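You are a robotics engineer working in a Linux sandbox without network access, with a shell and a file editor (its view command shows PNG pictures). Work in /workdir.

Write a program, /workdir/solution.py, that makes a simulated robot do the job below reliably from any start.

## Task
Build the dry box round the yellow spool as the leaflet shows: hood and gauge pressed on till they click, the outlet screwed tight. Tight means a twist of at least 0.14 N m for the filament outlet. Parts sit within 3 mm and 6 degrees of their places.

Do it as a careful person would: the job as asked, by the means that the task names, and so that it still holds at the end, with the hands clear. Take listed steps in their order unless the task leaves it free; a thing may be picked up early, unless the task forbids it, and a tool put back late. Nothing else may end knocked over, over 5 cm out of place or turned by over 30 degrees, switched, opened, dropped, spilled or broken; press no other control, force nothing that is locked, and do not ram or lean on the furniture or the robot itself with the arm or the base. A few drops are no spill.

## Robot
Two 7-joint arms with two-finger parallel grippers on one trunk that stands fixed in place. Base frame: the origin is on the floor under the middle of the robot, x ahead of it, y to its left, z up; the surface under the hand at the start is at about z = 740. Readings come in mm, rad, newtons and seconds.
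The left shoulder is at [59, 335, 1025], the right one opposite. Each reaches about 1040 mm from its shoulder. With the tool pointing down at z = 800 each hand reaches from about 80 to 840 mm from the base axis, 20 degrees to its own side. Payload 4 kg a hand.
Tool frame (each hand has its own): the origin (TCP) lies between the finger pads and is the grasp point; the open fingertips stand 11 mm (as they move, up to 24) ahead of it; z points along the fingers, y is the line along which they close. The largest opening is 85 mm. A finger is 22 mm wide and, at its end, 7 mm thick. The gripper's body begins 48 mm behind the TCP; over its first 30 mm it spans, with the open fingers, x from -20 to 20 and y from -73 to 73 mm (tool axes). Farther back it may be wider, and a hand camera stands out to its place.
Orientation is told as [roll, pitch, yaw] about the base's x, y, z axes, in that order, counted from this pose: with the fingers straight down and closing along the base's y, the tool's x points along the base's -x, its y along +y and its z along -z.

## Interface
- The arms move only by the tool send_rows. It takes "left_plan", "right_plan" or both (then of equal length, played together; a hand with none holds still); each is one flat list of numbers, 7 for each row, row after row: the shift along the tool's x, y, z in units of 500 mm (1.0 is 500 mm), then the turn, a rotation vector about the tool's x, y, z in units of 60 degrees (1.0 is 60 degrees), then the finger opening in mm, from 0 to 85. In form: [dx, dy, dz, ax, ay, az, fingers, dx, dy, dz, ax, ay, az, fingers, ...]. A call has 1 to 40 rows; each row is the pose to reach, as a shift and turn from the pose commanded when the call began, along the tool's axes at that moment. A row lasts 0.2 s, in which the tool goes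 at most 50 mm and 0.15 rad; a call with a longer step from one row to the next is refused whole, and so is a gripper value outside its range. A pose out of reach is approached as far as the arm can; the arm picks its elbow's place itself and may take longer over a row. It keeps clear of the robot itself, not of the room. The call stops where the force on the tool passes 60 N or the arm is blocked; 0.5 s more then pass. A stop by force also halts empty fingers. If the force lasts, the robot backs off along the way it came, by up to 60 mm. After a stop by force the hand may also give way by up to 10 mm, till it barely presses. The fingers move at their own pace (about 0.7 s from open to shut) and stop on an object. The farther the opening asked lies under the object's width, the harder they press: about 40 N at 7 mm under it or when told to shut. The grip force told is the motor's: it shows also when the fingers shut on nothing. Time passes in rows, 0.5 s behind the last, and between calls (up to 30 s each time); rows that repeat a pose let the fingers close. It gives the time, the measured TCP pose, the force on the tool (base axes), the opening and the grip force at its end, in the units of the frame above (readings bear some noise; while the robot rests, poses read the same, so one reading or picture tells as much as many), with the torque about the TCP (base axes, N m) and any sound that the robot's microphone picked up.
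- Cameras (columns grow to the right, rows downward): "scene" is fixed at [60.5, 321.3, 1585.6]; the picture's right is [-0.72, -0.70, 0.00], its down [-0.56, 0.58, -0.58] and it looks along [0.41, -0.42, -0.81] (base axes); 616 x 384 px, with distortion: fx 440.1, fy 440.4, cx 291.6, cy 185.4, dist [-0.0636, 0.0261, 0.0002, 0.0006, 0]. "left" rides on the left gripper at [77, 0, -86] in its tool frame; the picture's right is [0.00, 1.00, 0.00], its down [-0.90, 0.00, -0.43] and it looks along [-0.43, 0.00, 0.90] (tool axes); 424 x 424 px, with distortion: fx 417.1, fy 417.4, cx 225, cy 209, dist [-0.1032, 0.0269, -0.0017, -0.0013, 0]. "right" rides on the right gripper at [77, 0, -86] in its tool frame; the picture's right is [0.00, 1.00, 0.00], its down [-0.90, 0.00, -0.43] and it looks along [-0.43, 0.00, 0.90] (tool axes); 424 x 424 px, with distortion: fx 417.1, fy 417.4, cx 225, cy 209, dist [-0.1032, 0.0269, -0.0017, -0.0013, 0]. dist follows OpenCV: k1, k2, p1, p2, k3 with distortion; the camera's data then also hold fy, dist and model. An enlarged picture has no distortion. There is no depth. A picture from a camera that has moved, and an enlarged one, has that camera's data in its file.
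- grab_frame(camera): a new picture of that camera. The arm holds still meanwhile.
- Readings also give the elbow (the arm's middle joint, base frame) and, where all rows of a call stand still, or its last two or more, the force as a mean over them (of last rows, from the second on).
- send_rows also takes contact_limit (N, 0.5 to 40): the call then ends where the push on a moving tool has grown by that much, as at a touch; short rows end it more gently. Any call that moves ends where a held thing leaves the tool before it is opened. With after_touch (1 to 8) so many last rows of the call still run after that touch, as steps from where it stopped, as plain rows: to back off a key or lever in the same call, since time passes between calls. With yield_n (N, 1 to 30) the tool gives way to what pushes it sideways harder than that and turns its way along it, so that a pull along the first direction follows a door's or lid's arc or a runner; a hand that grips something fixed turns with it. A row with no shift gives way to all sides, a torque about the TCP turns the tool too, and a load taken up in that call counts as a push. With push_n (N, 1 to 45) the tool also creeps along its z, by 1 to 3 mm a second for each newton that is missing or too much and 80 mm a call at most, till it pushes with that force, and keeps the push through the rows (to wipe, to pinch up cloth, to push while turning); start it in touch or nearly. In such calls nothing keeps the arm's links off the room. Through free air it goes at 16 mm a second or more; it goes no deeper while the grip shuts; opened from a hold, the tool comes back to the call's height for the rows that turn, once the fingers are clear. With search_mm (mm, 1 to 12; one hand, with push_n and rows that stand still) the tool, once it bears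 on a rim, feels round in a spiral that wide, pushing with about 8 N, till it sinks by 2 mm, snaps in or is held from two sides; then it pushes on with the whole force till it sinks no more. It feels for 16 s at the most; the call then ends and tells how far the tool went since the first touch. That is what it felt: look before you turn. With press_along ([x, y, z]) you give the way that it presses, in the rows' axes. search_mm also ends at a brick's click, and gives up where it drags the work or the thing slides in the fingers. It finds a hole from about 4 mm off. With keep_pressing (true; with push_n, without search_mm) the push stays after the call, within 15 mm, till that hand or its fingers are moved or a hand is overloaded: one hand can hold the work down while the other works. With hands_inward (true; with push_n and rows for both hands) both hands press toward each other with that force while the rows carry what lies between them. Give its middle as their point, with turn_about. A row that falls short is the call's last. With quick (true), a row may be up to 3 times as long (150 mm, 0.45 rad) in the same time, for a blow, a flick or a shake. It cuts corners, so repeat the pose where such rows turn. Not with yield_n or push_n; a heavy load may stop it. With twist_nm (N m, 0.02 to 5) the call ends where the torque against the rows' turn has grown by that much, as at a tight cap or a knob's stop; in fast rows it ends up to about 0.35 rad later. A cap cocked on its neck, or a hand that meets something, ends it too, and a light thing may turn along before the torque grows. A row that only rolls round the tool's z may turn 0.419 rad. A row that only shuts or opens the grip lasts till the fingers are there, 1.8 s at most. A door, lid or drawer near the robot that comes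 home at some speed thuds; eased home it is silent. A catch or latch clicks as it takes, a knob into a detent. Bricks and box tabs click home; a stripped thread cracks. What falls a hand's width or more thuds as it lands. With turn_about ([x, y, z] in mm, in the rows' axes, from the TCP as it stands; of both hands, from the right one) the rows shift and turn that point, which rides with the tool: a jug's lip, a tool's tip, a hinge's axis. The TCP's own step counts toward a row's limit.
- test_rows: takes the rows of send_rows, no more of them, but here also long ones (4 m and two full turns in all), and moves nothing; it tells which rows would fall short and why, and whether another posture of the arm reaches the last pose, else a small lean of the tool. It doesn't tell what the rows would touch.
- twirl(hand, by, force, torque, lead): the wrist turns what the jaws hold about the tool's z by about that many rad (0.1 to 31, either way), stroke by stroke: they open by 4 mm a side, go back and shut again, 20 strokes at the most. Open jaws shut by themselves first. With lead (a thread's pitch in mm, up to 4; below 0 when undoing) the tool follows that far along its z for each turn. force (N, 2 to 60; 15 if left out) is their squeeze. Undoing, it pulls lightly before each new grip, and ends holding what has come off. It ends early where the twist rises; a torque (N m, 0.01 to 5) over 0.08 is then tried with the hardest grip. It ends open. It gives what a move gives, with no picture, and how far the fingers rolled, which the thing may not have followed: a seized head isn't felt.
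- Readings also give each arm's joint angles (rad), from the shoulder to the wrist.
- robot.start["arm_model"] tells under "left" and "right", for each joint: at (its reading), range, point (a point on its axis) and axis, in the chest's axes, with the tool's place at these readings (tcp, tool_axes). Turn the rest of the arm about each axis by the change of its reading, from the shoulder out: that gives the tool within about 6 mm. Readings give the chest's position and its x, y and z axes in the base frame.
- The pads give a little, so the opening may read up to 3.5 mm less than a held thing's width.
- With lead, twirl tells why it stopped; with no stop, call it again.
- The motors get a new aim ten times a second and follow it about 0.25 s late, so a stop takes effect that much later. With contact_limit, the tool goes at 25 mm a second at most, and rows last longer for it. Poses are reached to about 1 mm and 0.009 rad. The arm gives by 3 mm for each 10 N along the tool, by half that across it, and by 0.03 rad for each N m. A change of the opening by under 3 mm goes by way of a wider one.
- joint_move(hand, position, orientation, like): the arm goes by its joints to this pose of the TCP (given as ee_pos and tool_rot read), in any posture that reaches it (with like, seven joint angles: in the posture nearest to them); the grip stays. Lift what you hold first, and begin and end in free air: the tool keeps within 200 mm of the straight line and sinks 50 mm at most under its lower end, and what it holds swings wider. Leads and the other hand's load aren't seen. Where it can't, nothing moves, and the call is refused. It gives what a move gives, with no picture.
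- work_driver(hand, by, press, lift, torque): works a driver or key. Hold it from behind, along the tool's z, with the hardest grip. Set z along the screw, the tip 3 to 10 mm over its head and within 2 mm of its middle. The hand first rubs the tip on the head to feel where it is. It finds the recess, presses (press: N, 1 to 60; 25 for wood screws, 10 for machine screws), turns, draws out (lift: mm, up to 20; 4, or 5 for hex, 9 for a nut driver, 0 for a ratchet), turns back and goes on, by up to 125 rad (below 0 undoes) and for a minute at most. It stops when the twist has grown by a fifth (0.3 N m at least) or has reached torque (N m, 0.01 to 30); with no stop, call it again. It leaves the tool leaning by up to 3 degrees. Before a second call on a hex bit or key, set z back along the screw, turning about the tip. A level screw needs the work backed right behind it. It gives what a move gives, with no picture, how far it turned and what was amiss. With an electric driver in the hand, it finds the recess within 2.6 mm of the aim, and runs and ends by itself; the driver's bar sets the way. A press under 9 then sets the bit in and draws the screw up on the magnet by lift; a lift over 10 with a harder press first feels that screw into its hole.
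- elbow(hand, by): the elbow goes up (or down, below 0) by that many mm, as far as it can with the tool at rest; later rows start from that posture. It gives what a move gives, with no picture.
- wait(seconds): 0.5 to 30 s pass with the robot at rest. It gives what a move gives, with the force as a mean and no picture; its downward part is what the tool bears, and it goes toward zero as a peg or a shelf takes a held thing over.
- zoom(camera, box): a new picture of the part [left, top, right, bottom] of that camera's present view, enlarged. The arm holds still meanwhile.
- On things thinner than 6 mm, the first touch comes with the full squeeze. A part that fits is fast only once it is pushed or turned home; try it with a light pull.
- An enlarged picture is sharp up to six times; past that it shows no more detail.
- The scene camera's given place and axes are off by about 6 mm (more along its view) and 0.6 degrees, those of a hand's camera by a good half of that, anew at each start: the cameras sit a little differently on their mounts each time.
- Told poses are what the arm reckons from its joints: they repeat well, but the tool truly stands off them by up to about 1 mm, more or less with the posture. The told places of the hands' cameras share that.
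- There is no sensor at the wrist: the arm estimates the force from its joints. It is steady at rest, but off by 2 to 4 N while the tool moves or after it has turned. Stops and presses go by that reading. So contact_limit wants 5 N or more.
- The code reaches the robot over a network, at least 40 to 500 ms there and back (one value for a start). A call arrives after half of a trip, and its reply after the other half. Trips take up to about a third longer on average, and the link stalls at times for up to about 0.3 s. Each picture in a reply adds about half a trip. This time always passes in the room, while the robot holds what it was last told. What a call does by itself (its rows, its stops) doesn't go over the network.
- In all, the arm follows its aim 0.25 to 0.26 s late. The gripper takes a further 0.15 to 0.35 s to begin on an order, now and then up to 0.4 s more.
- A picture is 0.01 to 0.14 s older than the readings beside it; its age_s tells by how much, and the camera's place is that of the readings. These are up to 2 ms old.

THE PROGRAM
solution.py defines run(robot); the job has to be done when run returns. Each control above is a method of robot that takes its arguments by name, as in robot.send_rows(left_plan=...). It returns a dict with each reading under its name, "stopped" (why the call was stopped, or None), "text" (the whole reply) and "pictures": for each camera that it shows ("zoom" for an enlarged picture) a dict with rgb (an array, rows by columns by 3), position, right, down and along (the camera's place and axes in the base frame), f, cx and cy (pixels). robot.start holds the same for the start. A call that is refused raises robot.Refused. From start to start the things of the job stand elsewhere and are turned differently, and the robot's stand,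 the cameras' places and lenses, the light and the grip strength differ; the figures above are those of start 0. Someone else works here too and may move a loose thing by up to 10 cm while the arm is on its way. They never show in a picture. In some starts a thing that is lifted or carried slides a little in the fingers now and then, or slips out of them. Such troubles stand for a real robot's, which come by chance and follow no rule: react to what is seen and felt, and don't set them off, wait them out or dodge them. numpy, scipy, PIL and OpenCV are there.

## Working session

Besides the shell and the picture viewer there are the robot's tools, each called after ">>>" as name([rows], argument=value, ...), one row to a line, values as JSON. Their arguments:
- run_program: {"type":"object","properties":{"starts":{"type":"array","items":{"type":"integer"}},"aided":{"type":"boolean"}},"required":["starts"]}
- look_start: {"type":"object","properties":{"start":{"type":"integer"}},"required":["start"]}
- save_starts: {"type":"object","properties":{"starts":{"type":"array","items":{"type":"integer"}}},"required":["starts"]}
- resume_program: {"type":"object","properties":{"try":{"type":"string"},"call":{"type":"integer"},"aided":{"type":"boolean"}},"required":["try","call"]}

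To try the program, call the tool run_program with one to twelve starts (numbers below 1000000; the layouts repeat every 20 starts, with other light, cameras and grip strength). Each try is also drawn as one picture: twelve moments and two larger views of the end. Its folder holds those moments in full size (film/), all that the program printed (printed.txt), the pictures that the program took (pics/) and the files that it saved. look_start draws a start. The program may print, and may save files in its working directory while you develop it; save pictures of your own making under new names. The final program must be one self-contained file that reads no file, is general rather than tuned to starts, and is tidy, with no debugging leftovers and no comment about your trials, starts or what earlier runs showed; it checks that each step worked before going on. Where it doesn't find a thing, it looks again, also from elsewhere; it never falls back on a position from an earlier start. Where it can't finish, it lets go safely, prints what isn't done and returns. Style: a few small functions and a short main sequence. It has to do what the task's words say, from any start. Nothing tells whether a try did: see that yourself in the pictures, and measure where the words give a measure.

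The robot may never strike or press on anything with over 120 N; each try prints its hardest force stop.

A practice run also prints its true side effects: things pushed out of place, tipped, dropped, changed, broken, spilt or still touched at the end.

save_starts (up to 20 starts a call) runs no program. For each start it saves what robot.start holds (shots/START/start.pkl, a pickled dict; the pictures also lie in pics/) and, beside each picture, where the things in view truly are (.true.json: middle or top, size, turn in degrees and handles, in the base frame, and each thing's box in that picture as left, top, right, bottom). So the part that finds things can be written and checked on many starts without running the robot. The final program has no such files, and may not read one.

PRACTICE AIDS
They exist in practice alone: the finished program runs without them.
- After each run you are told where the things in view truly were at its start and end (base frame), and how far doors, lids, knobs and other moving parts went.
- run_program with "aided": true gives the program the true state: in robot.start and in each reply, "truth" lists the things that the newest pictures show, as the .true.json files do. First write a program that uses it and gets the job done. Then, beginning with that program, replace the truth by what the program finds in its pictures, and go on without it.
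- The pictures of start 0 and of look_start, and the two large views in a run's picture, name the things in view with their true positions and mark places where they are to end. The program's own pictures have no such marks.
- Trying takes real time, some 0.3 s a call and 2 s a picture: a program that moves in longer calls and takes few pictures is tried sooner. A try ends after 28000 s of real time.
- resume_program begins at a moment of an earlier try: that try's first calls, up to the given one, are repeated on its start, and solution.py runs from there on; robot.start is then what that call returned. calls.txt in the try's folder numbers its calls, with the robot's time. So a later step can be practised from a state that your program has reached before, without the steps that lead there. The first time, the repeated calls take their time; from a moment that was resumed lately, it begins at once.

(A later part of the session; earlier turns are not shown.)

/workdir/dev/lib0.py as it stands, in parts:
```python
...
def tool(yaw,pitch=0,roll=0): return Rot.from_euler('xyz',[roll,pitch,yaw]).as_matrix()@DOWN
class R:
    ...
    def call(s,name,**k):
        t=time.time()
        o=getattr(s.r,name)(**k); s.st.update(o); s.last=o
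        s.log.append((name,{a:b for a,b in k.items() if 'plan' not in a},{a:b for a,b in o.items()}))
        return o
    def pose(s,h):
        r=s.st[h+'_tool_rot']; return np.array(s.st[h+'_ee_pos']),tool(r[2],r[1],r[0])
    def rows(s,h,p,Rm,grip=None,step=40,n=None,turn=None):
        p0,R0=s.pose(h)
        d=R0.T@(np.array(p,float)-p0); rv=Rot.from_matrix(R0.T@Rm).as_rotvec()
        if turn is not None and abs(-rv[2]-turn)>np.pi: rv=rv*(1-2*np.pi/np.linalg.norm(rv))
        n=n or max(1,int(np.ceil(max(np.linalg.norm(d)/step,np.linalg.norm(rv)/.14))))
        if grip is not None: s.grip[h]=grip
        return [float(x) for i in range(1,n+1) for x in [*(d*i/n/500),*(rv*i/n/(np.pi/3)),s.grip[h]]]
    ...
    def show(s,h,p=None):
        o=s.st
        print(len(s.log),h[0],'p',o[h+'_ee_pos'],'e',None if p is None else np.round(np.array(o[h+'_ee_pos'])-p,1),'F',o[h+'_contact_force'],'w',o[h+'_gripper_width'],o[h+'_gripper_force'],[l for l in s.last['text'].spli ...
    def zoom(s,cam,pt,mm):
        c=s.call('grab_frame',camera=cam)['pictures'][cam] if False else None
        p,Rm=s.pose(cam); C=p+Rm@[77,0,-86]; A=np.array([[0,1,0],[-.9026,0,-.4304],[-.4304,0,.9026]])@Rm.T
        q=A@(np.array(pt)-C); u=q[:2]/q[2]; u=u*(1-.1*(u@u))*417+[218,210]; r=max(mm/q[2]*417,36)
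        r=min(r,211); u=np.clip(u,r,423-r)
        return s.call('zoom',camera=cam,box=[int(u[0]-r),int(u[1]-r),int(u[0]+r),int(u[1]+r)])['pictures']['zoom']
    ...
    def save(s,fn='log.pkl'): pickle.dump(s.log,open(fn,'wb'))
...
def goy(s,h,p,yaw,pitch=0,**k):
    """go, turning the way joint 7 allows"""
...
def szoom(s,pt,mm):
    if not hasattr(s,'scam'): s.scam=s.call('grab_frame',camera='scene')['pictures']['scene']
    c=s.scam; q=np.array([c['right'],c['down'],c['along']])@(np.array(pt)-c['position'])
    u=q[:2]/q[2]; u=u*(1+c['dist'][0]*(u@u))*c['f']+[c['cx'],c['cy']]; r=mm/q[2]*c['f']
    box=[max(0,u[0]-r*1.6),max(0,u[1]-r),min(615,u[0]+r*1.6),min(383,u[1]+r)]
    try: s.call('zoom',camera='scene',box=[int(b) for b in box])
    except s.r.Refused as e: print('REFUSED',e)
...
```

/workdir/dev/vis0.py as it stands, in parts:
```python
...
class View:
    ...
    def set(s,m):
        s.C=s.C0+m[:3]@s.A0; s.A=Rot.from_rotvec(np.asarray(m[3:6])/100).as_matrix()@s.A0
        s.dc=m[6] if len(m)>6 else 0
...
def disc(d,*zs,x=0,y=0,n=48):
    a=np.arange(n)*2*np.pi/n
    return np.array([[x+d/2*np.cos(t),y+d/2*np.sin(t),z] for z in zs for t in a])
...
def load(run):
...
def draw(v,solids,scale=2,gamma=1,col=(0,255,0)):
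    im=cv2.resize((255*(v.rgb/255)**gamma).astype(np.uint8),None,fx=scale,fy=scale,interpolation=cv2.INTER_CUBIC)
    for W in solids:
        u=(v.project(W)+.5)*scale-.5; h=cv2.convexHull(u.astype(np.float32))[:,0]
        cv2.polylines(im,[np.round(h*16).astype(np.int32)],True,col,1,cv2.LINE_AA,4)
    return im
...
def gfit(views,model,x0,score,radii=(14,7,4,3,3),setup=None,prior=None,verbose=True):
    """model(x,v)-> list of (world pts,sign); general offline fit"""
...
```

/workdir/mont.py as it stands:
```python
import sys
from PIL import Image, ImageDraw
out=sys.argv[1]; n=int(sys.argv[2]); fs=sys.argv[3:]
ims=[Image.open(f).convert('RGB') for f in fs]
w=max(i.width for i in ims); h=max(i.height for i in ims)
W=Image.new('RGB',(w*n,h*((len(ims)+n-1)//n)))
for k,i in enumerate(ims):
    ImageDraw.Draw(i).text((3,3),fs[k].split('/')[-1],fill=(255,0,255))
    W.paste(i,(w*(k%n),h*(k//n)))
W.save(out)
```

View /tmp/m.png

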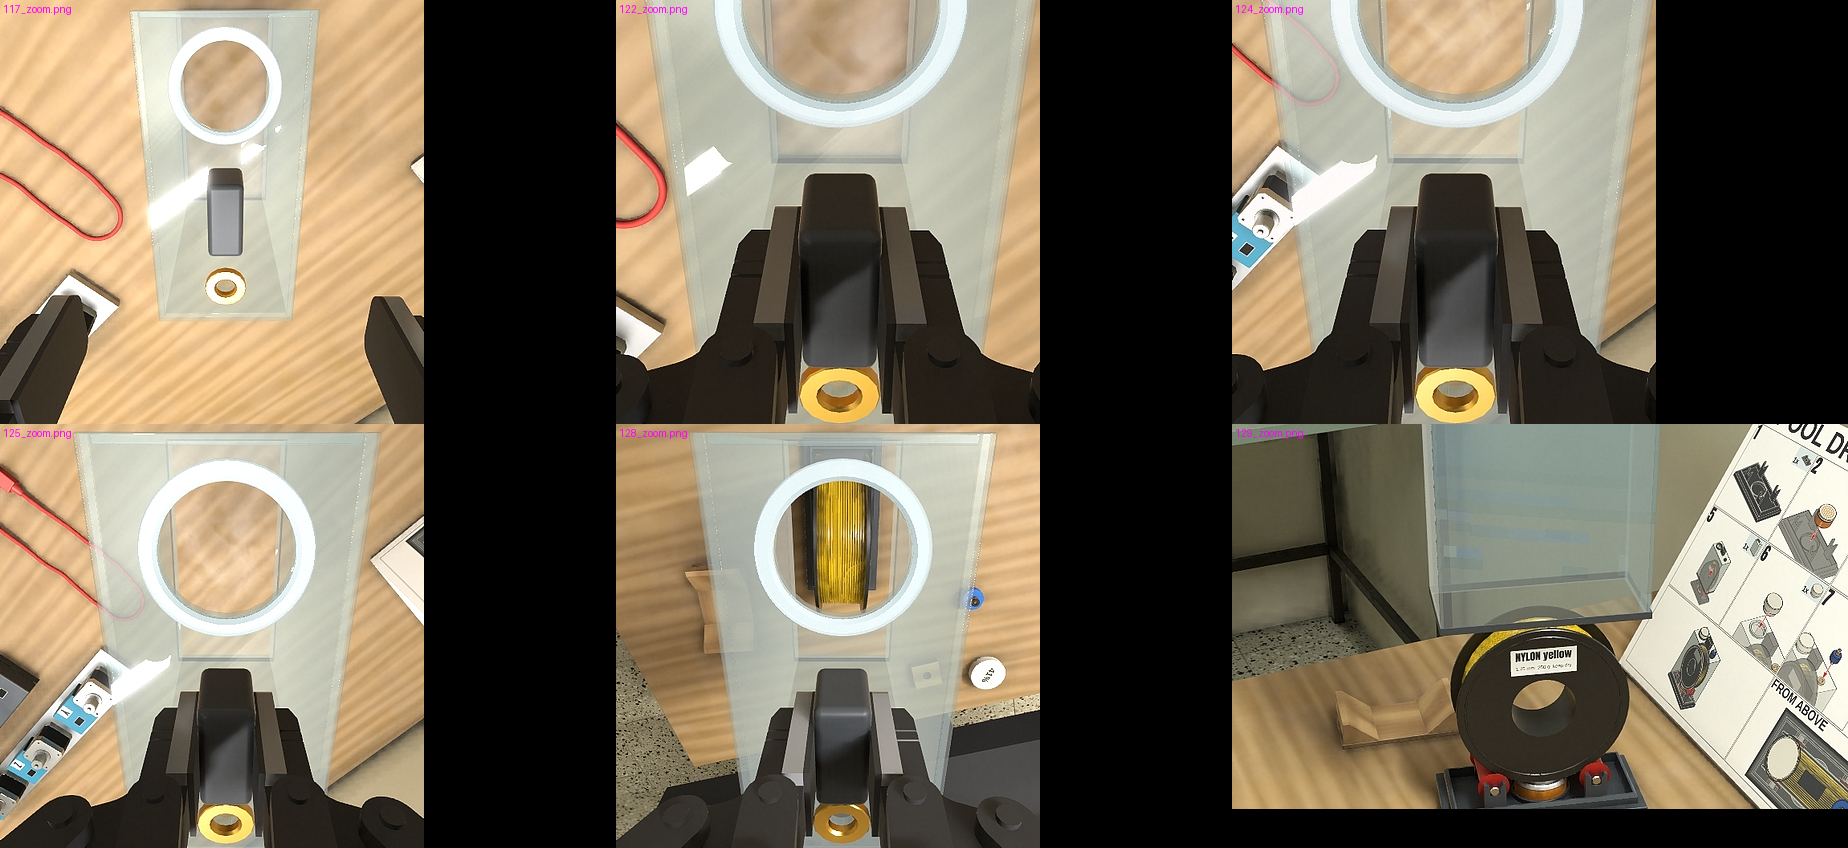

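```bash
cd /workdir; cat > dev/e6.py <<'EOF'
def tip(w): return 57.15*np.sqrt(1-(w/114.3-.085)**2)-31.9
def report(r,names):
    for t in r.st['truth']:
        if t['name'] in names: print('      ',t['name'],t['centre'],t['yaw'],t['tilt'])
def inhand(r,h,mm=45,dz=15):
    p,Rm=r.pose(h); r.zoom(h,p+Rm@[0,0,dz],mm)
def run(robot):
    r=R(robot); h='right'
    s=robot.start
    if 'right_ee_pos' not in s: r.call('wait',seconds=.5)
    b=np.array([551,27,0.]); by=np.radians(164.7); ex=np.array([np.cos(by),np.sin(by),0]); c=b+ex*4
    r.goy(h,c+[0,0,1060],by,step=15,grip=0); r.goy(h,c+[0,0,985],by,step=15,hold=1); r.call('zoom',camera=h,box=[0,0,424,424]); r.szoom([551,27,770],60)
    r.goy(h,c+[0,0,945],by,step=3,contact_limit=10); r.szoom([551,27,770],60); report(r,['dry box hood','dry box base'])
    for k in range(8):
        p=r.pose(h)[0]
        o=r.goy(h,[c[0],c[1],p[2]-2],by,step=1,hold=2)
        print(o.get('sound'),[k for k in o if 'right' not in k and 'left' not in k])
        if o['right_contact_force'][2]>40 or o['stopped']: break
    r.szoom([551,27,770],60); report(r,['dry box hood','dry box base'])
    r.save()
EOF
sed -i 's/s.grip={h:(85. if s.st\[h+._gripper_force.\]<3 else 0.) for h in(.left.,.right.)}/s.grip={h:(85. if s.st.get(h+"_gripper_force",0)<3 else 0.) for h in("left","right")}/' dev/lib0.py; cat dev/lib0.py dev/e6.py > solution.py
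```

```text
(no output)
```

>>> resume_program(try="008_start4", call=103, aided=true)

```text
start 4: the program ran to its end; ended at 159 s after 16 calls; force stops 0; side effects: db hood is still touched; picture: runs/009_start4/film.png
truly, at the start (base frame, mm): dry box base middle [551.0, 27.0, 760.0], turned 165.0 degrees; spool roller middle [342.0, 73.0, 753.0], turned -122.0 degrees; spool roller middle [320.0, 165.0, 753.0], turned -93.0 degrees; desiccant pod middle [377.0, -250.0, 749.0], turned 117.0 degrees; small filament spool middle [486.0, 197.0, 817.0], turned -11.0 degrees; dry box hood middle [539.0, -293.0, 840.0], turned -48.0 degrees; humidity gauge middle [308.0, -108.0, 749.0], turned 142.0 degrees; filament outlet middle [421.0, -102.0, 754.0], turned -47.0 degrees; spool chock middle [486.0, 197.0, 753.0], turned -11.0 degrees; outlet stand middle [325.0, -30.0, 747.0], turned -90.0 degrees; dry box leaflet middle [808.0, -9.0, 873.0], turned -94.0 degrees; red motor lead middle [449.0, -450.0, 743.0]
truly, at the end (base frame, mm): dry box base middle [551.0, 27.0, 760.0], turned 165.0 degrees; spool roller middle [510.0, 38.0, 774.0], turned 165.0 degrees; spool roller middle [592.0, 16.0, 774.0], turned 165.0 degrees; desiccant pod middle [552.0, 27.0, 759.0], turned 98.0 degrees; small filament spool middle [551.0, 27.0, 842.0], turned -15.0 degrees; dry box hood middle [551.0, 27.0, 850.0], turned 165.0 degrees; humidity gauge middle [308.0, -108.0, 749.0], turned 142.0 degrees; filament outlet middle [421.0, -102.0, 754.0], turned -47.0 degrees; spool chock middle [485.0, 197.0, 753.0], turned -11.0 degrees; dry box leaflet middle [808.0, -9.0, 873.0], turned -94.0 degrees; outlet stand middle [325.0, -30.0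, 747.0], turned -90.0 degrees
1 r p [547.1, 28.5, 1060.0] e [-0.   0.4  0. ] F [2.7, -0.4, -2.1] w 16.1 37.3 []
2 r p [546.6, 27.7, 984.3] e [-0.5 -0.4 -0.7] F [2.5, 1.4, -1.7] w 16.1 38.1 []
6 r p [547.9, 28.1, 957.1] e [ 0.8  0.  12.1] F [1.3, -1.9, -3.7] w 16.1 37.8 ['heard: snap', "stopped in row 13 (right hand): the force on the tool changed by as much as was asked; the commanded pose now lies on the row's line, as far along as the tool got"]
       dry box base [551.0, 28.0, 760.0] 165.0 0
       dry box hood [551.0, 27.0, 850.0] 165.0 0
8 r p [547.7, 27.4, 957.5] e [ 0.6 -0.7  2.4] F [2.0, -2.1, -2.1] w 16.1 37.9 []
None ['stopped', 'text', 'time', 'chest position', 'chest axes', 'truth', 'pictures']
9 r p [547.6, 28.2, 957.1] e [0.5 0.1 1.6] F [2.5, -3.0, 1.1] w 16.1 37.5 []
None ['stopped', 'text', 'time', 'chest position', 'chest axes', 'truth', 'pictures']
10 r p [547.6, 28.2, 957.1] e [0.5 0.1 2. ] F [2.6, -2.5, 2.7] w 16.1 37.9 []
None ['stopped', 'text', 'time', 'chest position', 'chest axes', 'truth', 'pictures']
11 r p [547.5, 28.2, 957.1] e [0.4 0.1 2. ] F [3.2, -3.4, 5.6] w 16.1 38.1 []
None ['stopped', 'text', 'time', 'chest position', 'chest axes', 'truth', 'pictures']
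12 r p [547.5, 28.1, 957.1] e [0.4 0.  2. ] F [3.2, -2.5, 7.5] w 16.1 37.6 []
None ['stopped', 'text', 'time', 'chest position', 'chest axes', 'truth', 'pictures']
13 r p [547.5, 28.1, 957.1] e [0.4 0.  2. ] F [2.9, -2.4, 10.7] w 16.1 38.0 []
None ['stopped', 'text', 'time', 'chest position', 'chest axes', 'truth', 'pictures']
14 r p [547.5, 28.2, 957.1] e [0.4 0.1 2. ] F [2.8, -2.7, 13.3] w 16.1 37.9 []
None ['stopped', 'text', 'time', 'chest position', 'chest axes', 'truth', 'pictures']
15 r p [547.4, 28.2, 957.1] e [0.3 0.1 2. ] F [3.9, -2.9, 15.9] w 16.1 38.0 []
None ['stopped', 'text', 'time', 'chest position', 'chest axes', 'truth', 'pictures']
       dry box base [551.0, 27.0, 760.0] 165.0 0
       dry box hood [551.0, 27.0, 850.0] 165.0 0
```

```bash
cd /workdir; tail -n 3 runs/009_start4/calls.txt; cat > dev/e7.py <<'EOF'
def tip(w): return 57.15*np.sqrt(1-(w/114.3-.085)**2)-31.9
def report(r,names):
    for t in r.st['truth']:
        if t['name'] in names: print('      ',t['name'],t['centre'],t['yaw'],t['tilt'])
def inhand(r,h,mm=45,dz=15):
    p,Rm=r.pose(h); r.zoom(h,p+Rm@[0,0,dz],mm)
def run(robot):
    r=R(robot); h='right'
    b=np.array([551,27,0.]); by=np.radians(164.7); ex=np.array([np.cos(by),np.sin(by),0]); c=b+ex*4
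    r.goy(h,c+[0,0,963],by,grip=0); r.goy(h,c+[0,0,963],by,grip=50,hold=2); r.goy(h,c+[0,0,1030],by,grip=85,hold=1); r.call('zoom',camera=h,box=[0,0,424,424])
    g=np.array([308.,-108,749]); o=np.array([421.,-102,754])
    # oblique views
    r.goy(h,[380,-200,1030],np.radians(180))
    for t,mm in((g,32),(o,22)):
        for pitch in (0,-.5,-.8):
            yaw=np.radians(110); Rm=tool(yaw,pitch)
            p=t-Rm@[0,0,90]+[0,0,25 if pitch<-.6 else 0]
            r.goy(h,p,yaw,pitch,hold=1); r.zoom(h,t,mm)
        r.goy(h,[t[0],t[1]-60,950],yaw,0)
    r.save()
EOF
cat dev/lib0.py dev/e7.py > solution.py
```

```text
117 157.1 s send_rows
118 158.7 s send_rows
119 158.8 s zoom
```

>>> resume_program(try="009_start4", call=118, aided=true)

```text
start 4: the program ran to its end; ended at 181 s after 19 calls; force stops 0; side effects: none; picture: runs/010_start4/film.png
truly, at the start (base frame, mm): dry box base middle [551.0, 27.0, 760.0], turned 165.0 degrees; spool roller middle [342.0, 73.0, 753.0], turned -122.0 degrees; spool roller middle [320.0, 165.0, 753.0], turned -93.0 degrees; desiccant pod middle [377.0, -250.0, 749.0], turned 117.0 degrees; small filament spool middle [486.0, 197.0, 817.0], turned -11.0 degrees; dry box hood middle [539.0, -293.0, 840.0], turned -48.0 degrees; humidity gauge middle [308.0, -108.0, 749.0], turned 142.0 degrees; filament outlet middle [421.0, -102.0, 754.0], turned -47.0 degrees; spool chock middle [486.0, 197.0, 753.0], turned -11.0 degrees; outlet stand middle [325.0, -30.0, 747.0], turned -90.0 degrees; dry box leaflet middle [808.0, -9.0, 873.0], turned -94.0 degrees; red motor lead middle [449.0, -450.0, 743.0]
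truly, at the end (base frame, mm): dry box base middle [551.0, 27.0, 760.0], turned 165.0 degrees; spool roller middle [510.0, 38.0, 774.0], turned 165.0 degrees; spool roller middle [592.0, 16.0, 774.0], turned 165.0 degrees; desiccant pod middle [552.0, 27.0, 759.0], turned 98.0 degrees; small filament spool middle [551.0, 27.0, 842.0], turned -15.0 degrees; dry box hood middle [551.0, 27.0, 850.0], turned 165.0 degrees; humidity gauge middle [308.0, -108.0, 749.0], turned 142.0 degrees; filament outlet middle [421.0, -102.0, 754.0], turned -47.0 degrees; outlet stand middle [325.0, -30.0, 747.0], turned -90.0 degrees; red motor lead middle [449.0, -450.0, 743.0]; spool chock middle [485.0, 197.0, 753.0], turned -11.0 degrees; dry box leaflet middle [808.0, -9.0, 873.0], turned -94.0 degrees
1 r p [547.6, 28.1, 957.1] e [ 0.5  0.  -5.9] F [5.4, -2.3, 7.1] w 16.1 37.3 []
2 r p [543.0, 27.9, 953.7] e [-4.1 -0.2 -9.3] F [-0.2, -0.8, -1.2] w 50.4 0.0 []
3 r p [547.1, 27.8, 1030.2] e [-0.  -0.3  0.2] F [-0.2, -1.4, 0.1] w 85.2 0.0 []
5 r p [379.8, -200.5, 1030.4] e [-0.2 -0.5  0.4] F [1.8, 2.0, -0.4] w 85.2 0.0 []
6 r p [307.9, -107.8, 839.3] e [-0.1  0.2  0.3] F [0.8, -1.0, 0.3] w 85.2 0.1 []
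8 r p [322.7, -148.1, 828.2] e [-0.1  0.4  0.2] F [2.1, 0.5, -2.1] w 85.2 0.0 []
10 r p [329.6, -169.1, 836.8] e [-0.5 -0.4  0.1] F [1.3, 1.9, -2.4] w 85.2 0.0 []
12 r p [309.0, -167.1, 949.8] e [ 1.   0.9 -0.2] F [0.1, -1.4, 0.2] w 85.2 0.0 []
13 r p [420.6, -102.7, 842.9] e [-0.4 -0.7 -1.1] F [0.2, -0.9, -1.3] w 85.2 0.1 []
15 r p [436.7, -142.9, 833.8] e [ 0.9 -0.4  0.8] F [0.5, 0.5, -1.9] w 85.2 0.0 []
17 r p [442.4, -161.6, 841.3] e [-0.7  1.1 -0.4] F [2.5, 1.8, -1.2] w 85.2 0.0 []
19 r p [421.1, -162.2, 950.2] e [ 0.1 -0.2  0.2] F [0.1, -1.2, 0.2] w 85.2 0.0 []
```

```bash
cd /workdir; cd runs/010_start4/pics; ls *.png; python ../../../mont.py /tmp/m.png 4 $(ls *.png | tail -7)
```

```text
152_zoom.png
155_zoom.png
158_zoom.png
160_zoom.png
163_zoom.png
166_zoom.png
168_zoom.png
```

View /tmp/m.png

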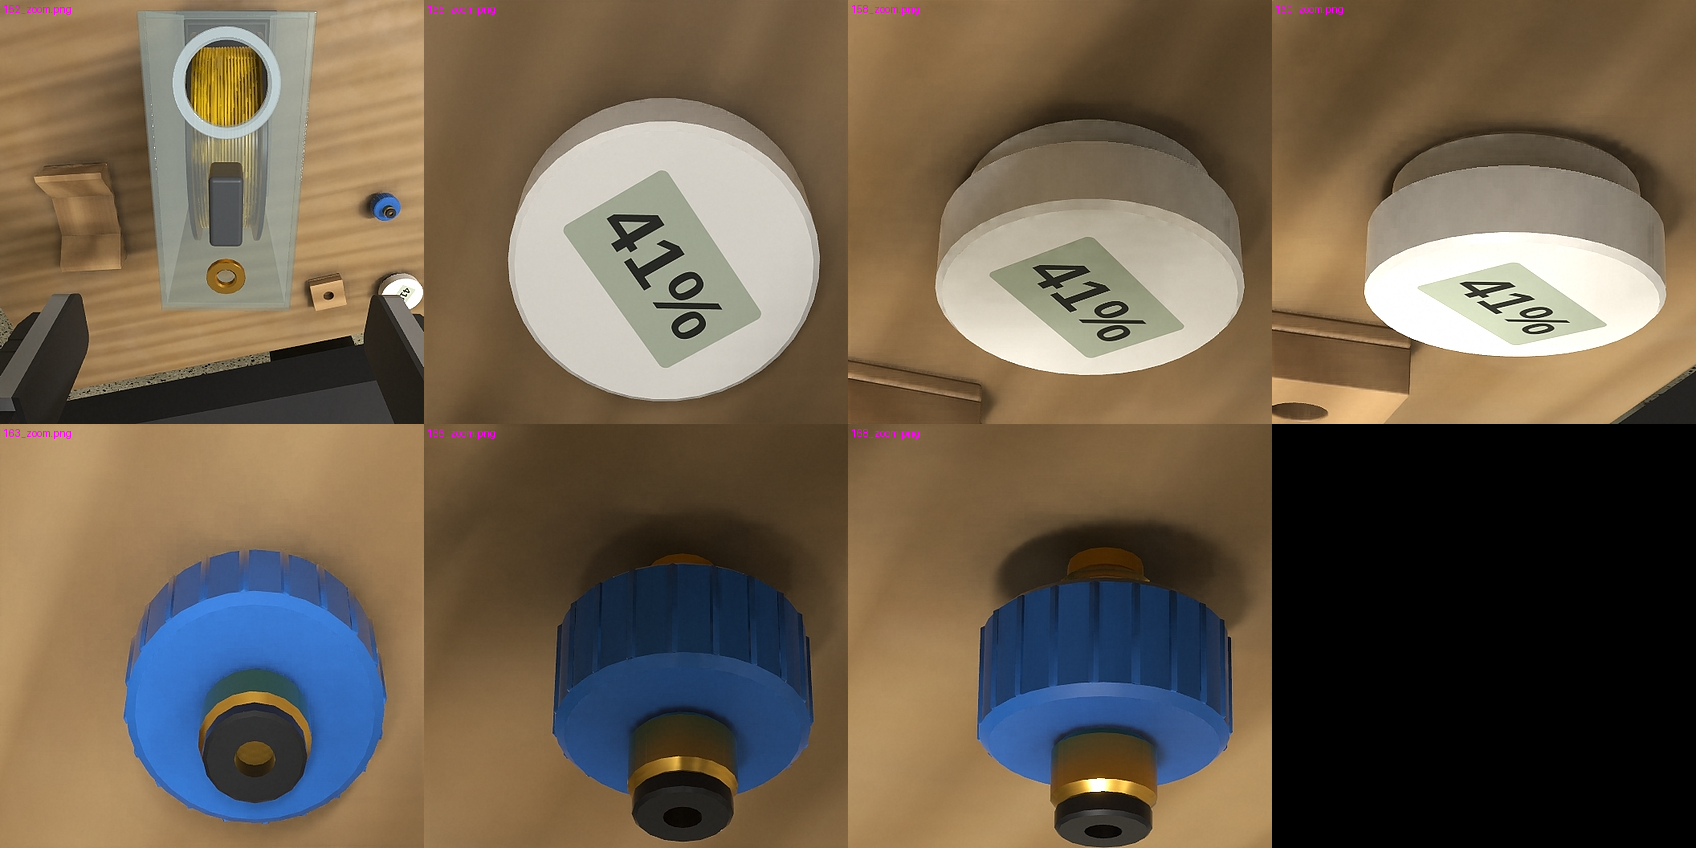

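```bash
cd /workdir/dev; cat > t9.py <<'EOF'
from vis0 import *
np.set_printoptions(precision=2,suppress=True,linewidth=200)
V,L=load('010_start4'); m=pickle.load(open('/tmp/xf.pkl','rb'))[:6]
for v in V.values(): v.set(m)
print(V.keys())
ks=list(V); gs=[V[k] for k in ks[1:4]]; os_=[V[k] for k in ks[4:7]]
def sc(rgb):
    b=gaussian_filter(rgb,(.6,.6,0)); return np.log(b[...,2]+5)-np.log(b[...,0]+5)+2
def model(x,v): return [(np.r_[disc(x[2],x[3],x[4]-1),disc(x[2]-2,x[4])]+[x[0],x[1],740],1)]
x0=np.r_[308,-108,45,7,19]
x=gfit(gs,model,x0,sc,radii=(20,12,8,5,3,3),prior=lambda x:(x-x0)*.1); print(x)
ims=[draw(v,[model(x,v)[0][0],disc(38,0,x[3])+[x[0],x[1],740]],gamma=.6,scale=1) for v in gs]
def model(x,v): return [(np.r_[disc(x[2],x[3],x[4]-1),disc(x[2]-2,x[4])]+[x[0],x[1],740],1)]
x0=np.r_[421,-102,26,8,20]
x=gfit(os_,model,x0,sc,radii=(20,12,8,5,3,3),prior=lambda x:(x-x0)*.1); print(x)
ims+=[draw(v,[model(x,v)[0][0],disc(9,0,x[3])+[x[0],x[1],740],disc(10,28)+[x[0],x[1],740]],gamma=.6,scale=1) for v in os_]
save('/tmp/m.png',ims,3)
EOF
python t9.py
```

```text
dict_keys([4, 7, 9, 11, 14, 16, 18])
med|r| ['0.91/-0.04', '0.22/+0.04', '0.19/-0.03']
[ 307.79 -108.55   45.12    8.07   19.19]
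med|r| ['0.40/+0.18', '1.52/-0.32', '0.72/-0.52']
[ 420.55 -101.97   26.1     9.15   21.06]
```

View /tmp/m.png

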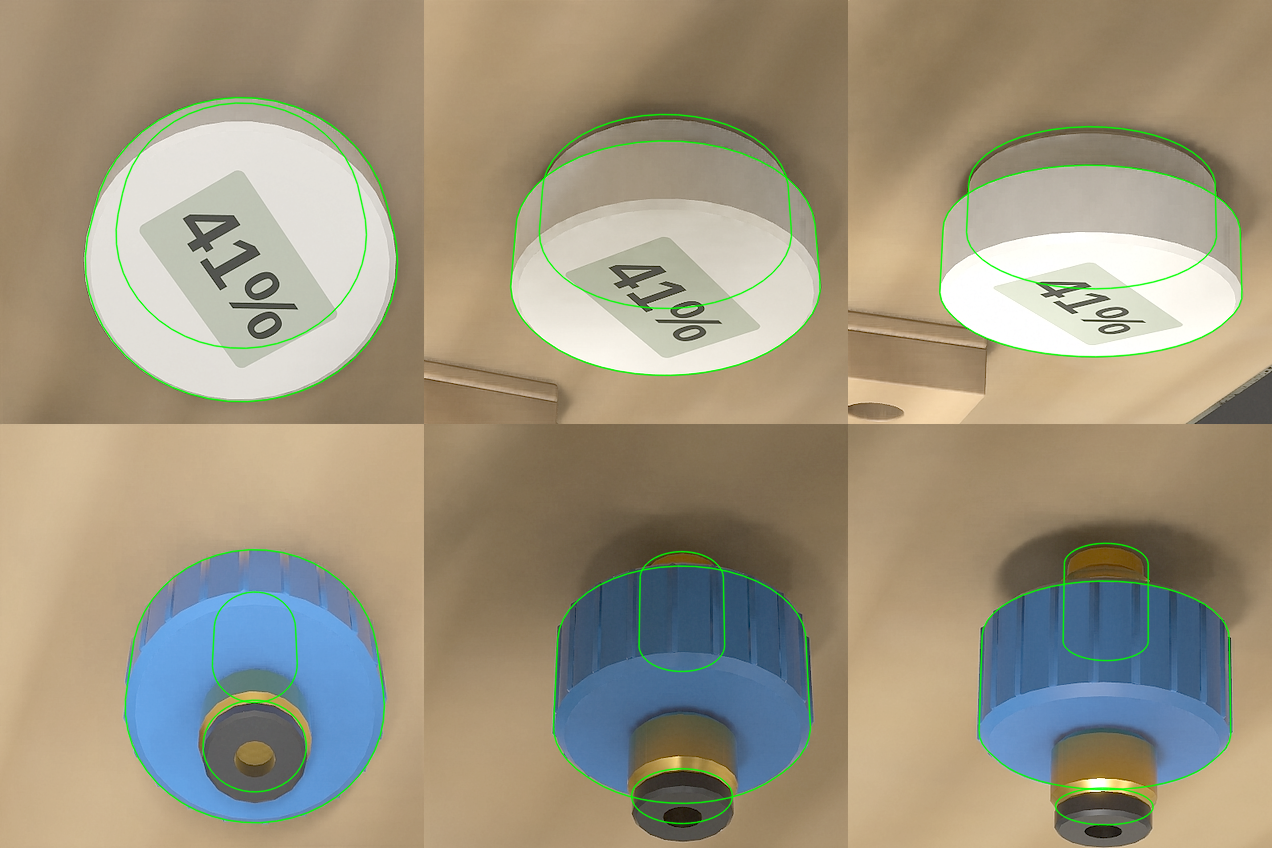

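```bash
cd /workdir; tail -n 2 runs/010_start4/calls.txt; cat > dev/e8.py <<'EOF'
def tip(w): return 57.15*np.sqrt(1-(w/114.3-.085)**2)-31.9
def report(r,names):
    for t in r.st['truth']:
        if t['name'] in names: print('      ',t['name'],t['centre'],t['yaw'],t['tilt'])
def inhand(r,h,mm=45,dz=15):
    p,Rm=r.pose(h); r.zoom(h,p+Rm@[0,0,dz],mm)
def pick(r,h,c,yaw,z,w,up=1000,opening=None):
    p=r.pose(h)[0]
    if p[2]<up: r.goy(h,[p[0],p[1],up],r.st[h+'_tool_rot'][2])
    r.goy(h,[c[0],c[1],up],yaw,grip=85)
    r.goy(h,[c[0],c[1],z+20],yaw,grip=opening or min(85,w+20),hold=1)
    r.goy(h,[c[0],c[1],z],yaw,contact_limit=12)
    r.goy(h,[c[0],c[1],z],yaw,grip=0,hold=1); inhand(r,h)
    r.goy(h,[c[0],c[1],up],yaw,step=30); inhand(r,h)
def raw(r,h,rows,**k):
    o=r.call('send_rows',**{h+'_plan':[float(x) for q in rows for x in [0,0,q[0]/500,0,0,0,q[1]]]},**k); r.show(h); r.grip[h]=rows[-1][1]
def run(robot):
    r=R(robot); h='right'
    b=np.array([551,27,0.]); by=np.radians(164.7); ex=np.array([np.cos(by),np.sin(by),0])
    g=np.array([307.8,-108.5,749]); o=np.array([420.55,-102,754])
    pick(r,h,g,by,740+9.5+tip(45),45)
    c=b-50*ex
    r.goy(h,c+[0,0,1000],by,hold=1); r.goy(h,c+[0,0,975],by,hold=1); r.call('zoom',camera=h,box=[0,0,424,424])
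    r.goy(h,c+[0,0,948],by,step=3,contact_limit=10); inhand(r,h); report(r,['humidity gauge'])
    raw(r,h,[(0,0)]*6,push_n=30); inhand(r,h); report(r,['humidity gauge'])
    raw(r,h,[(0,60)]*2+[(-20,60),(-50,60)]); r.call('zoom',camera=h,box=[0,0,424,424]); report(r,['humidity gauge','dry box hood'])
    pick(r,h,o,by,740+12+tip(26),26)
    c=b+54.4*ex
    r.goy(h,c+[0,0,1000],by,hold=1); r.goy(h,c+[0,0,975],by,hold=1); r.call('zoom',camera=h,box=[0,0,424,424])
    r.goy(h,c+[0,0,953],by,step=3,contact_limit=7); inhand(r,h); report(r,['filament outlet'])
    r.save()
EOF
cat dev/lib0.py dev/e8.py > solution.py
```

```text
136 179.0 s zoom
137 180.9 s send_rows
```

>>> resume_program(try="010_start4", call=137, aided=true)

```text
start 4: the program ran to its end; ended at 219 s after 30 calls; force stops 0; side effects: db outlet is still touched; picture: runs/011_start4/film.png
truly, at the start (base frame, mm): dry box base middle [551.0, 27.0, 760.0], turned 165.0 degrees; spool roller middle [342.0, 73.0, 753.0], turned -122.0 degrees; spool roller middle [320.0, 165.0, 753.0], turned -93.0 degrees; desiccant pod middle [377.0, -250.0, 749.0], turned 117.0 degrees; small filament spool middle [486.0, 197.0, 817.0], turned -11.0 degrees; dry box hood middle [539.0, -293.0, 840.0], turned -48.0 degrees; humidity gauge middle [308.0, -108.0, 749.0], turned 142.0 degrees; filament outlet middle [421.0, -102.0, 754.0], turned -47.0 degrees; spool chock middle [486.0, 197.0, 753.0], turned -11.0 degrees; outlet stand middle [325.0, -30.0, 747.0], turned -90.0 degrees; dry box leaflet middle [808.0, -9.0, 873.0], turned -94.0 degrees; red motor lead middle [449.0, -450.0, 743.0]
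truly, at the end (base frame, mm): dry box base middle [551.0, 28.0, 760.0], turned 165.0 degrees; spool roller middle [510.0, 39.0, 774.0], turned 165.0 degrees; spool roller middle [592.0, 16.0, 774.0], turned 165.0 degrees; desiccant pod middle [552.0, 27.0, 759.0], turned 98.0 degrees; small filament spool middle [551.0, 27.0, 842.0], turned -15.0 degrees; dry box hood middle [551.0, 28.0, 850.0], turned 165.0 degrees; humidity gauge middle [600.0, 15.0, 931.0], turned 142.0 degrees; filament outlet middle [499.0, 42.0, 941.0], turned -47.0 degrees; spool chock middle [485.0, 197.0, 753.0], turned -11.0 degrees; outlet stand middle [325.0, -30.0, 747.0], turned -90.0 degrees; dry box leaflet middle [808.0, -9.0, 873.0], turned -94.0 degrees
1 r p [421.3, -162.1, 1000.6] e [0.2 0.2 0.6] F [0.7, 0.1, -2.5] w 85.2 0.1 []
2 r p [307.8, -108.2, 999.1] e [ 0.   0.3 -0.9] F [0.1, -1.4, -0.2] w 85.2 0.1 []
3 r p [306.1, -109.8, 792.1] e [-1.7 -1.3  0.1] F [1.0, -0.6, -0.5] w 65.2 0.1 []
4 r p [308.4, -108.4, 771.9] e [ 0.6  0.1 -0.1] F [-1.7, -0.3, -1.2] w 65.2 0.0 []
5 r p [308.1, -108.2, 772.2] e [0.3 0.3 0.2] F [-2.6, -0.7, -1.5] w 44.9 37.5 []
7 r p [307.7, -109.1, 1000.7] e [-0.1 -0.6  0.7] F [-2.8, -1.0, -0.1] w 44.9 37.1 []
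9 r p [599.5, 13.3, 999.3] e [ 0.3 -0.5 -0.7] F [-3.0, -1.3, 0.8] w 44.9 37.7 []
10 r p [600.2, 13.2, 976.3] e [ 1.  -0.6  1.3] F [0.6, 0.0, -0.9] w 44.9 37.8 []
12 r p [599.7, 13.8, 953.4] e [ 0.5 -0.   5.4] F [-2.3, -0.8, 7.6] w 44.9 37.7 ['heard: snap']
       humidity gauge [599.0, 14.0, 931.0] 142.0 0
14 r p [600.1, 14.3, 953.0] e None F [-7.8, -5.0, 29.8] w 44.9 37.6 ['heard: pop']
       humidity gauge [600.0, 15.0, 931.0] 142.0 0
16 r p [598.4, 14.2, 978.3] e None F [-2.3, -2.1, -1.2] w 60.4 0.0 []
       dry box hood [551.0, 27.0, 850.0] 165.0 0
       humidity gauge [600.0, 14.0, 931.0] 142.0 0
18 r p [599.1, 14.2, 1000.4] e [0.7 0.  0.4] F [-0.6, -0.2, -1.4] w 60.4 0.1 []
19 r p [420.0, -102.6, 1000.0] e [-0.6 -0.6  0. ] F [-1.4, -0.8, -0.2] w 85.2 0.0 []
20 r p [420.6, -101.3, 796.6] e [ 0.1  0.7 -0.1] F [-2.3, -1.3, -1.4] w 46.4 0.1 []
21 r p [420.6, -101.8, 776.1] e [ 0.1  0.2 -0.6] F [-1.3, 0.1, -1.2] w 46.4 0.0 []
22 r p [420.8, -101.8, 777.7] e [0.2 0.2 1. ] F [0.3, 1.1, -1.3] w 25.6 38.1 []
24 r p [419.1, -103.0, 999.9] e [-1.4 -1.  -0.1] F [-0.7, -0.3, 0.5] w 25.6 37.9 []
26 r p [499.1, 41.2, 999.2] e [ 0.6 -0.2 -0.8] F [-1.8, 0.5, 0.0] w 25.6 37.4 []
27 r p [498.1, 41.3, 975.8] e [-0.4 -0.1  0.8] F [0.5, -1.2, -1.5] w 25.6 37.4 []
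29 r p [499.5, 42.0, 964.4] e [ 1.   0.6 11.4] F [1.2, 1.2, 3.2] w 25.6 38.0 ["stopped in row 7 (right hand): the force on the tool changed by as much as was asked; the commanded pose now lies on the row's line, as far along as the tool got"]
       filament outlet [499.0, 42.0, 941.0] -47.0 0
```

```bash
cd /workdir; cat > dev/e9.py <<'EOF'
def report(r,names):
    for t in r.st['truth']:
        if t['name'] in names: print('      ',t['name'],t['centre'],t['yaw'],t['tilt'])
def raw(r,h,rows,**k):
    o=r.call('send_rows',**{h+'_plan':[float(x) for q in rows for x in [0,0,q[0]/500,0,0,0,q[1]]]},**k); r.show(h); r.grip[h]=rows[-1][1]
def run(robot):
    r=R(robot); h='right'
    for k in range(5):
        raw(r,h,[(-1,0),(-2,0),(-3,0),(-4,0),(-4,0),(-4,0),(-4,0)])
        r.call('grab_frame',camera='scene'); report(r,['humidity gauge','dry box hood','dry box base'])
EOF
cat dev/lib0.py dev/e9.py > solution.py; sed -n '148,152p' runs/011_start4/calls.txt
```

```text
148 196.2 s zoom
149 198.9 s send_rows
150 199.0 s zoom
151 200.9 s send_rows
152 201.0 s zoom
```

>>> resume_program(try="011_start4", call=149, aided=true)

```text
start 4: the program ran to its end; ended at 210 s after 10 calls; force stops 0; side effects: db gauge is still touched; picture: runs/012_start4/film.png
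truly, at the start (base frame, mm): dry box base middle [551.0, 27.0, 760.0], turned 165.0 degrees; spool roller middle [342.0, 73.0, 753.0], turned -122.0 degrees; spool roller middle [320.0, 165.0, 753.0], turned -93.0 degrees; desiccant pod middle [377.0, -250.0, 749.0], turned 117.0 degrees; small filament spool middle [486.0, 197.0, 817.0], turned -11.0 degrees; dry box hood middle [539.0, -293.0, 840.0], turned -48.0 degrees; humidity gauge middle [308.0, -108.0, 749.0], turned 142.0 degrees; filament outlet middle [421.0, -102.0, 754.0], turned -47.0 degrees; spool chock middle [486.0, 197.0, 753.0], turned -11.0 degrees; outlet stand middle [325.0, -30.0, 747.0], turned -90.0 degrees; dry box leaflet middle [808.0, -9.0, 873.0], turned -94.0 degrees; red motor lead middle [449.0, -450.0, 743.0]
truly, at the end (base frame, mm): dry box base middle [551.0, 27.0, 760.0], turned 165.0 degrees; spool roller middle [510.0, 38.0, 774.0], turned 165.0 degrees; spool roller middle [592.0, 16.0, 774.0], turned 165.0 degrees; desiccant pod middle [552.0, 27.0, 759.0], turned 98.0 degrees; small filament spool middle [551.0, 27.0, 842.0], turned -15.0 degrees; dry box hood middle [551.0, 26.0, 869.0], turned 165.0 degrees; humidity gauge middle [598.0, 15.0, 950.0], turned 140.0 degrees; filament outlet middle [421.0, -102.0, 754.0], turned -47.0 degrees; dry box leaflet middle [808.0, -9.0, 873.0], turned -94.0 degrees; spool chock middle [485.0, 197.0, 753.0], turned -11.0 degrees; outlet stand middle [325.0, -30.0, 747.0], turned -90.0 degrees
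1 r p [598.8, 14.5, 956.3] e None F [0.8, 0.5, -4.7] w 44.4 37.4 []
       dry box base [551.0, 27.0, 760.0] 165.0 0
       dry box hood [551.0, 28.0, 852.0] 165.0 0
       humidity gauge [598.0, 15.0, 933.0] 140.0 0
3 r p [599.0, 14.5, 959.9] e None F [1.2, 1.4, -4.3] w 44.4 37.0 []
       dry box base [551.0, 27.0, 760.0] 165.0 0
       dry box hood [551.0, 28.0, 856.0] 165.0 0
       humidity gauge [598.0, 15.0, 937.0] 140.0 0
5 r p [598.7, 14.3, 964.3] e None F [0.3, -1.3, -3.3] w 44.4 37.4 []
       dry box base [551.0, 27.0, 760.0] 165.0 0
       dry box hood [551.0, 27.0, 860.0] 165.0 1
       humidity gauge [598.0, 15.0, 941.0] 140.0 1
7 r p [598.8, 14.4, 968.8] e None F [0.8, -0.6, -3.6] w 44.9 36.9 []
       dry box base [551.0, 27.0, 760.0] 165.0 0
       dry box hood [551.0, 26.0, 865.0] 165.0 1
       humidity gauge [598.0, 15.0, 946.0] 140.0 1
9 r p [598.5, 14.4, 973.4] e None F [0.0, -2.1, -5.0] w 44.9 37.2 []
       dry box base [551.0, 27.0, 760.0] 165.0 0
       dry box hood [551.0, 26.0, 869.0] 165.0 1
       humidity gauge [598.0, 15.0, 950.0] 140.0 1
```

>>> resume_program(try="011_start4", call=151, aided=true)

```text
start 4: the program ran to its end; ended at 212 s after 10 calls; force stops 0; side effects: db gauge is still touched; picture: runs/013_start4/film.png
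truly, at the start (base frame, mm): dry box base middle [551.0, 27.0, 760.0], turned 165.0 degrees; spool roller middle [342.0, 73.0, 753.0], turned -122.0 degrees; spool roller middle [320.0, 165.0, 753.0], turned -93.0 degrees; desiccant pod middle [377.0, -250.0, 749.0], turned 117.0 degrees; small filament spool middle [486.0, 197.0, 817.0], turned -11.0 degrees; dry box hood middle [539.0, -293.0, 840.0], turned -48.0 degrees; humidity gauge middle [308.0, -108.0, 749.0], turned 142.0 degrees; filament outlet middle [421.0, -102.0, 754.0], turned -47.0 degrees; spool chock middle [486.0, 197.0, 753.0], turned -11.0 degrees; outlet stand middle [325.0, -30.0, 747.0], turned -90.0 degrees; dry box leaflet middle [808.0, -9.0, 873.0], turned -94.0 degrees; red motor lead middle [449.0, -450.0, 743.0]
truly, at the end (base frame, mm): dry box base middle [551.0, 28.0, 760.0], turned 165.0 degrees; spool roller middle [510.0, 38.0, 774.0], turned 165.0 degrees; spool roller middle [592.0, 16.0, 774.0], turned 165.0 degrees; desiccant pod middle [552.0, 27.0, 759.0], turned 98.0 degrees; small filament spool middle [551.0, 27.0, 842.0], turned -15.0 degrees; dry box hood middle [551.0, 28.0, 850.0], turned 165.0 degrees; humidity gauge middle [599.0, 15.0, 931.0], turned 140.0 degrees; filament outlet middle [421.0, -102.0, 754.0], turned -47.0 degrees; dry box leaflet middle [808.0, -9.0, 873.0], turned -94.0 degrees; spool chock middle [485.0, 197.0, 753.0], turned -11.0 degrees; outlet stand middle [325.0, -30.0, 747.0], turned -90.0 degrees
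1 r p [599.7, 14.1, 953.4] e None F [-1.2, -1.5, 23.8] w 44.4 37.5 []
       dry box base [551.0, 28.0, 760.0] 165.0 0
       dry box hood [551.0, 28.0, 850.0] 165.0 0
       humidity gauge [599.0, 15.0, 931.0] 140.0 0
3 r p [599.8, 14.2, 953.4] e None F [-0.3, -2.2, 19.5] w 44.9 37.3 []
       dry box base [551.0, 28.0, 760.0] 165.0 0
       dry box hood [551.0, 28.0, 850.0] 165.0 0
       humidity gauge [599.0, 15.0, 931.0] 140.0 0
5 r p [599.8, 14.2, 953.4] e None F [1.0, -1.4, 14.3] w 44.4 37.2 []
       dry box base [551.0, 28.0, 760.0] 165.0 0
       dry box hood [551.0, 28.0, 850.0] 165.0 0
       humidity gauge [599.0, 15.0, 931.0] 140.0 0
7 r p [599.8, 14.2, 953.5] e None F [2.0, -0.8, 8.3] w 44.4 37.2 []
       dry box base [551.0, 28.0, 760.0] 165.0 0
       dry box hood [551.0, 28.0, 850.0] 165.0 0
       humidity gauge [599.0, 15.0, 931.0] 140.0 0
9 r p [599.8, 14.2, 953.5] e None F [3.0, 0.3, 2.6] w 44.4 37.1 []
       dry box base [551.0, 28.0, 760.0] 165.0 0
       dry box hood [551.0, 28.0, 850.0] 165.0 0
       humidity gauge [599.0, 15.0, 931.0] 140.0 0
```

>>> resume_program(try="013_start4", call=161, aided=true)

```text
start 4: the program ran to its end; ended at 223 s after 10 calls; force stops 0; side effects: db gauge is still touched; picture: runs/014_start4/film.png
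truly, at the start (base frame, mm): dry box base middle [551.0, 27.0, 760.0], turned 165.0 degrees; spool roller middle [342.0, 73.0, 753.0], turned -122.0 degrees; spool roller middle [320.0, 165.0, 753.0], turned -93.0 degrees; desiccant pod middle [377.0, -250.0, 749.0], turned 117.0 degrees; small filament spool middle [486.0, 197.0, 817.0], turned -11.0 degrees; dry box hood middle [539.0, -293.0, 840.0], turned -48.0 degrees; humidity gauge middle [308.0, -108.0, 749.0], turned 142.0 degrees; filament outlet middle [421.0, -102.0, 754.0], turned -47.0 degrees; spool chock middle [486.0, 197.0, 753.0], turned -11.0 degrees; outlet stand middle [325.0, -30.0, 747.0], turned -90.0 degrees; dry box leaflet middle [808.0, -9.0, 873.0], turned -94.0 degrees; red motor lead middle [449.0, -450.0, 743.0]
truly, at the end (base frame, mm): dry box base middle [551.0, 27.0, 760.0], turned 165.0 degrees; spool roller middle [510.0, 38.0, 774.0], turned 165.0 degrees; spool roller middle [592.0, 16.0, 774.0], turned 165.0 degrees; desiccant pod middle [552.0, 27.0, 759.0], turned 98.0 degrees; small filament spool middle [551.0, 27.0, 842.0], turned -15.0 degrees; dry box hood middle [551.0, 26.0, 865.0], turned 164.0 degrees; humidity gauge middle [598.0, 15.0, 946.0], turned 139.0 degrees; filament outlet middle [421.0, -102.0, 754.0], turned -47.0 degrees; dry box leaflet middle [808.0, -9.0, 873.0], turned -94.0 degrees; spool chock middle [485.0, 197.0, 753.0], turned -11.0 degrees; outlet stand middle [325.0, -30.0, 747.0], turned -90.0 degrees
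1 r p [599.6, 14.0, 953.5] e None F [4.0, 0.2, -2.4] w 44.4 37.4 []
       dry box base [551.0, 28.0, 760.0] 165.0 0
       dry box hood [551.0, 28.0, 850.0] 165.0 0
       humidity gauge [599.0, 15.0, 931.0] 140.0 0
3 r p [598.5, 15.0, 957.0] e None F [0.7, 1.3, -4.6] w 44.4 36.9 []
       dry box base [551.0, 28.0, 760.0] 165.0 0
       dry box hood [550.0, 28.0, 853.0] 165.0 1
       humidity gauge [598.0, 15.0, 934.0] 140.0 1
5 r p [599.1, 14.4, 961.4] e None F [0.4, -0.8, -4.1] w 44.4 37.4 []
       dry box base [551.0, 27.0, 760.0] 165.0 0
       dry box hood [551.0, 27.0, 858.0] 165.0 1
       humidity gauge [598.0, 15.0, 939.0] 139.0 1
7 r p [598.3, 14.3, 964.6] e None F [0.8, -0.8, -3.3] w 44.4 37.4 []
       dry box base [551.0, 27.0, 760.0] 165.0 0
       dry box hood [550.0, 26.0, 861.0] 164.0 1
       humidity gauge [597.0, 15.0, 942.0] 139.0 1
9 r p [599.5, 14.9, 969.1] e None F [-0.7, 0.5, -5.0] w 44.9 37.7 []
       dry box base [551.0, 27.0, 760.0] 165.0 0
       dry box hood [551.0, 26.0, 865.0] 164.0 2
       humidity gauge [598.0, 15.0, 946.0] 139.0 2
```

```bash
cd /workdir; cat > dev/e10.py <<'EOF'
def report(r,names):
    print('     ',[(t['name'][-5:],t['centre'],t['tilt']) for t in r.st['truth'] if t['name'] in names])
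def raw(r,h,rows,**k):
    o=r.call('send_rows',**{h+'_plan':[float(x) for q in rows for x in [0,0,q[0]/500,0,0,0,q[1]]]},**k); r.show(h); r.grip[h]=rows[-1][1]
def run(robot):
    r=R(robot); h='right'
    for f in (10,15,20,25,30,35,40,45):
        raw(r,h,[(0,0)]*8,push_n=f)
    r.call('grab_frame',camera='scene'); report(r,['humidity gauge','dry box hood','dry box base'])
    for k in range(7):
        raw(r,h,[(-2,0),(-4,0),(-6,0),(-8,0),(-8,0),(-8,0),(-8,0)])
    r.call('grab_frame',camera='scene'); report(r,['humidity gauge','dry box hood','dry box base'])
EOF
cat dev/lib0.py dev/e10.py > solution.py; sed -n '107,111p' runs/009_start4/calls.txt
```

```text
107 142.2 s grab_frame
108 142.4 s zoom
109 145.6 s send_rows
110 145.7 s zoom
111 147.4 s send_rows
```

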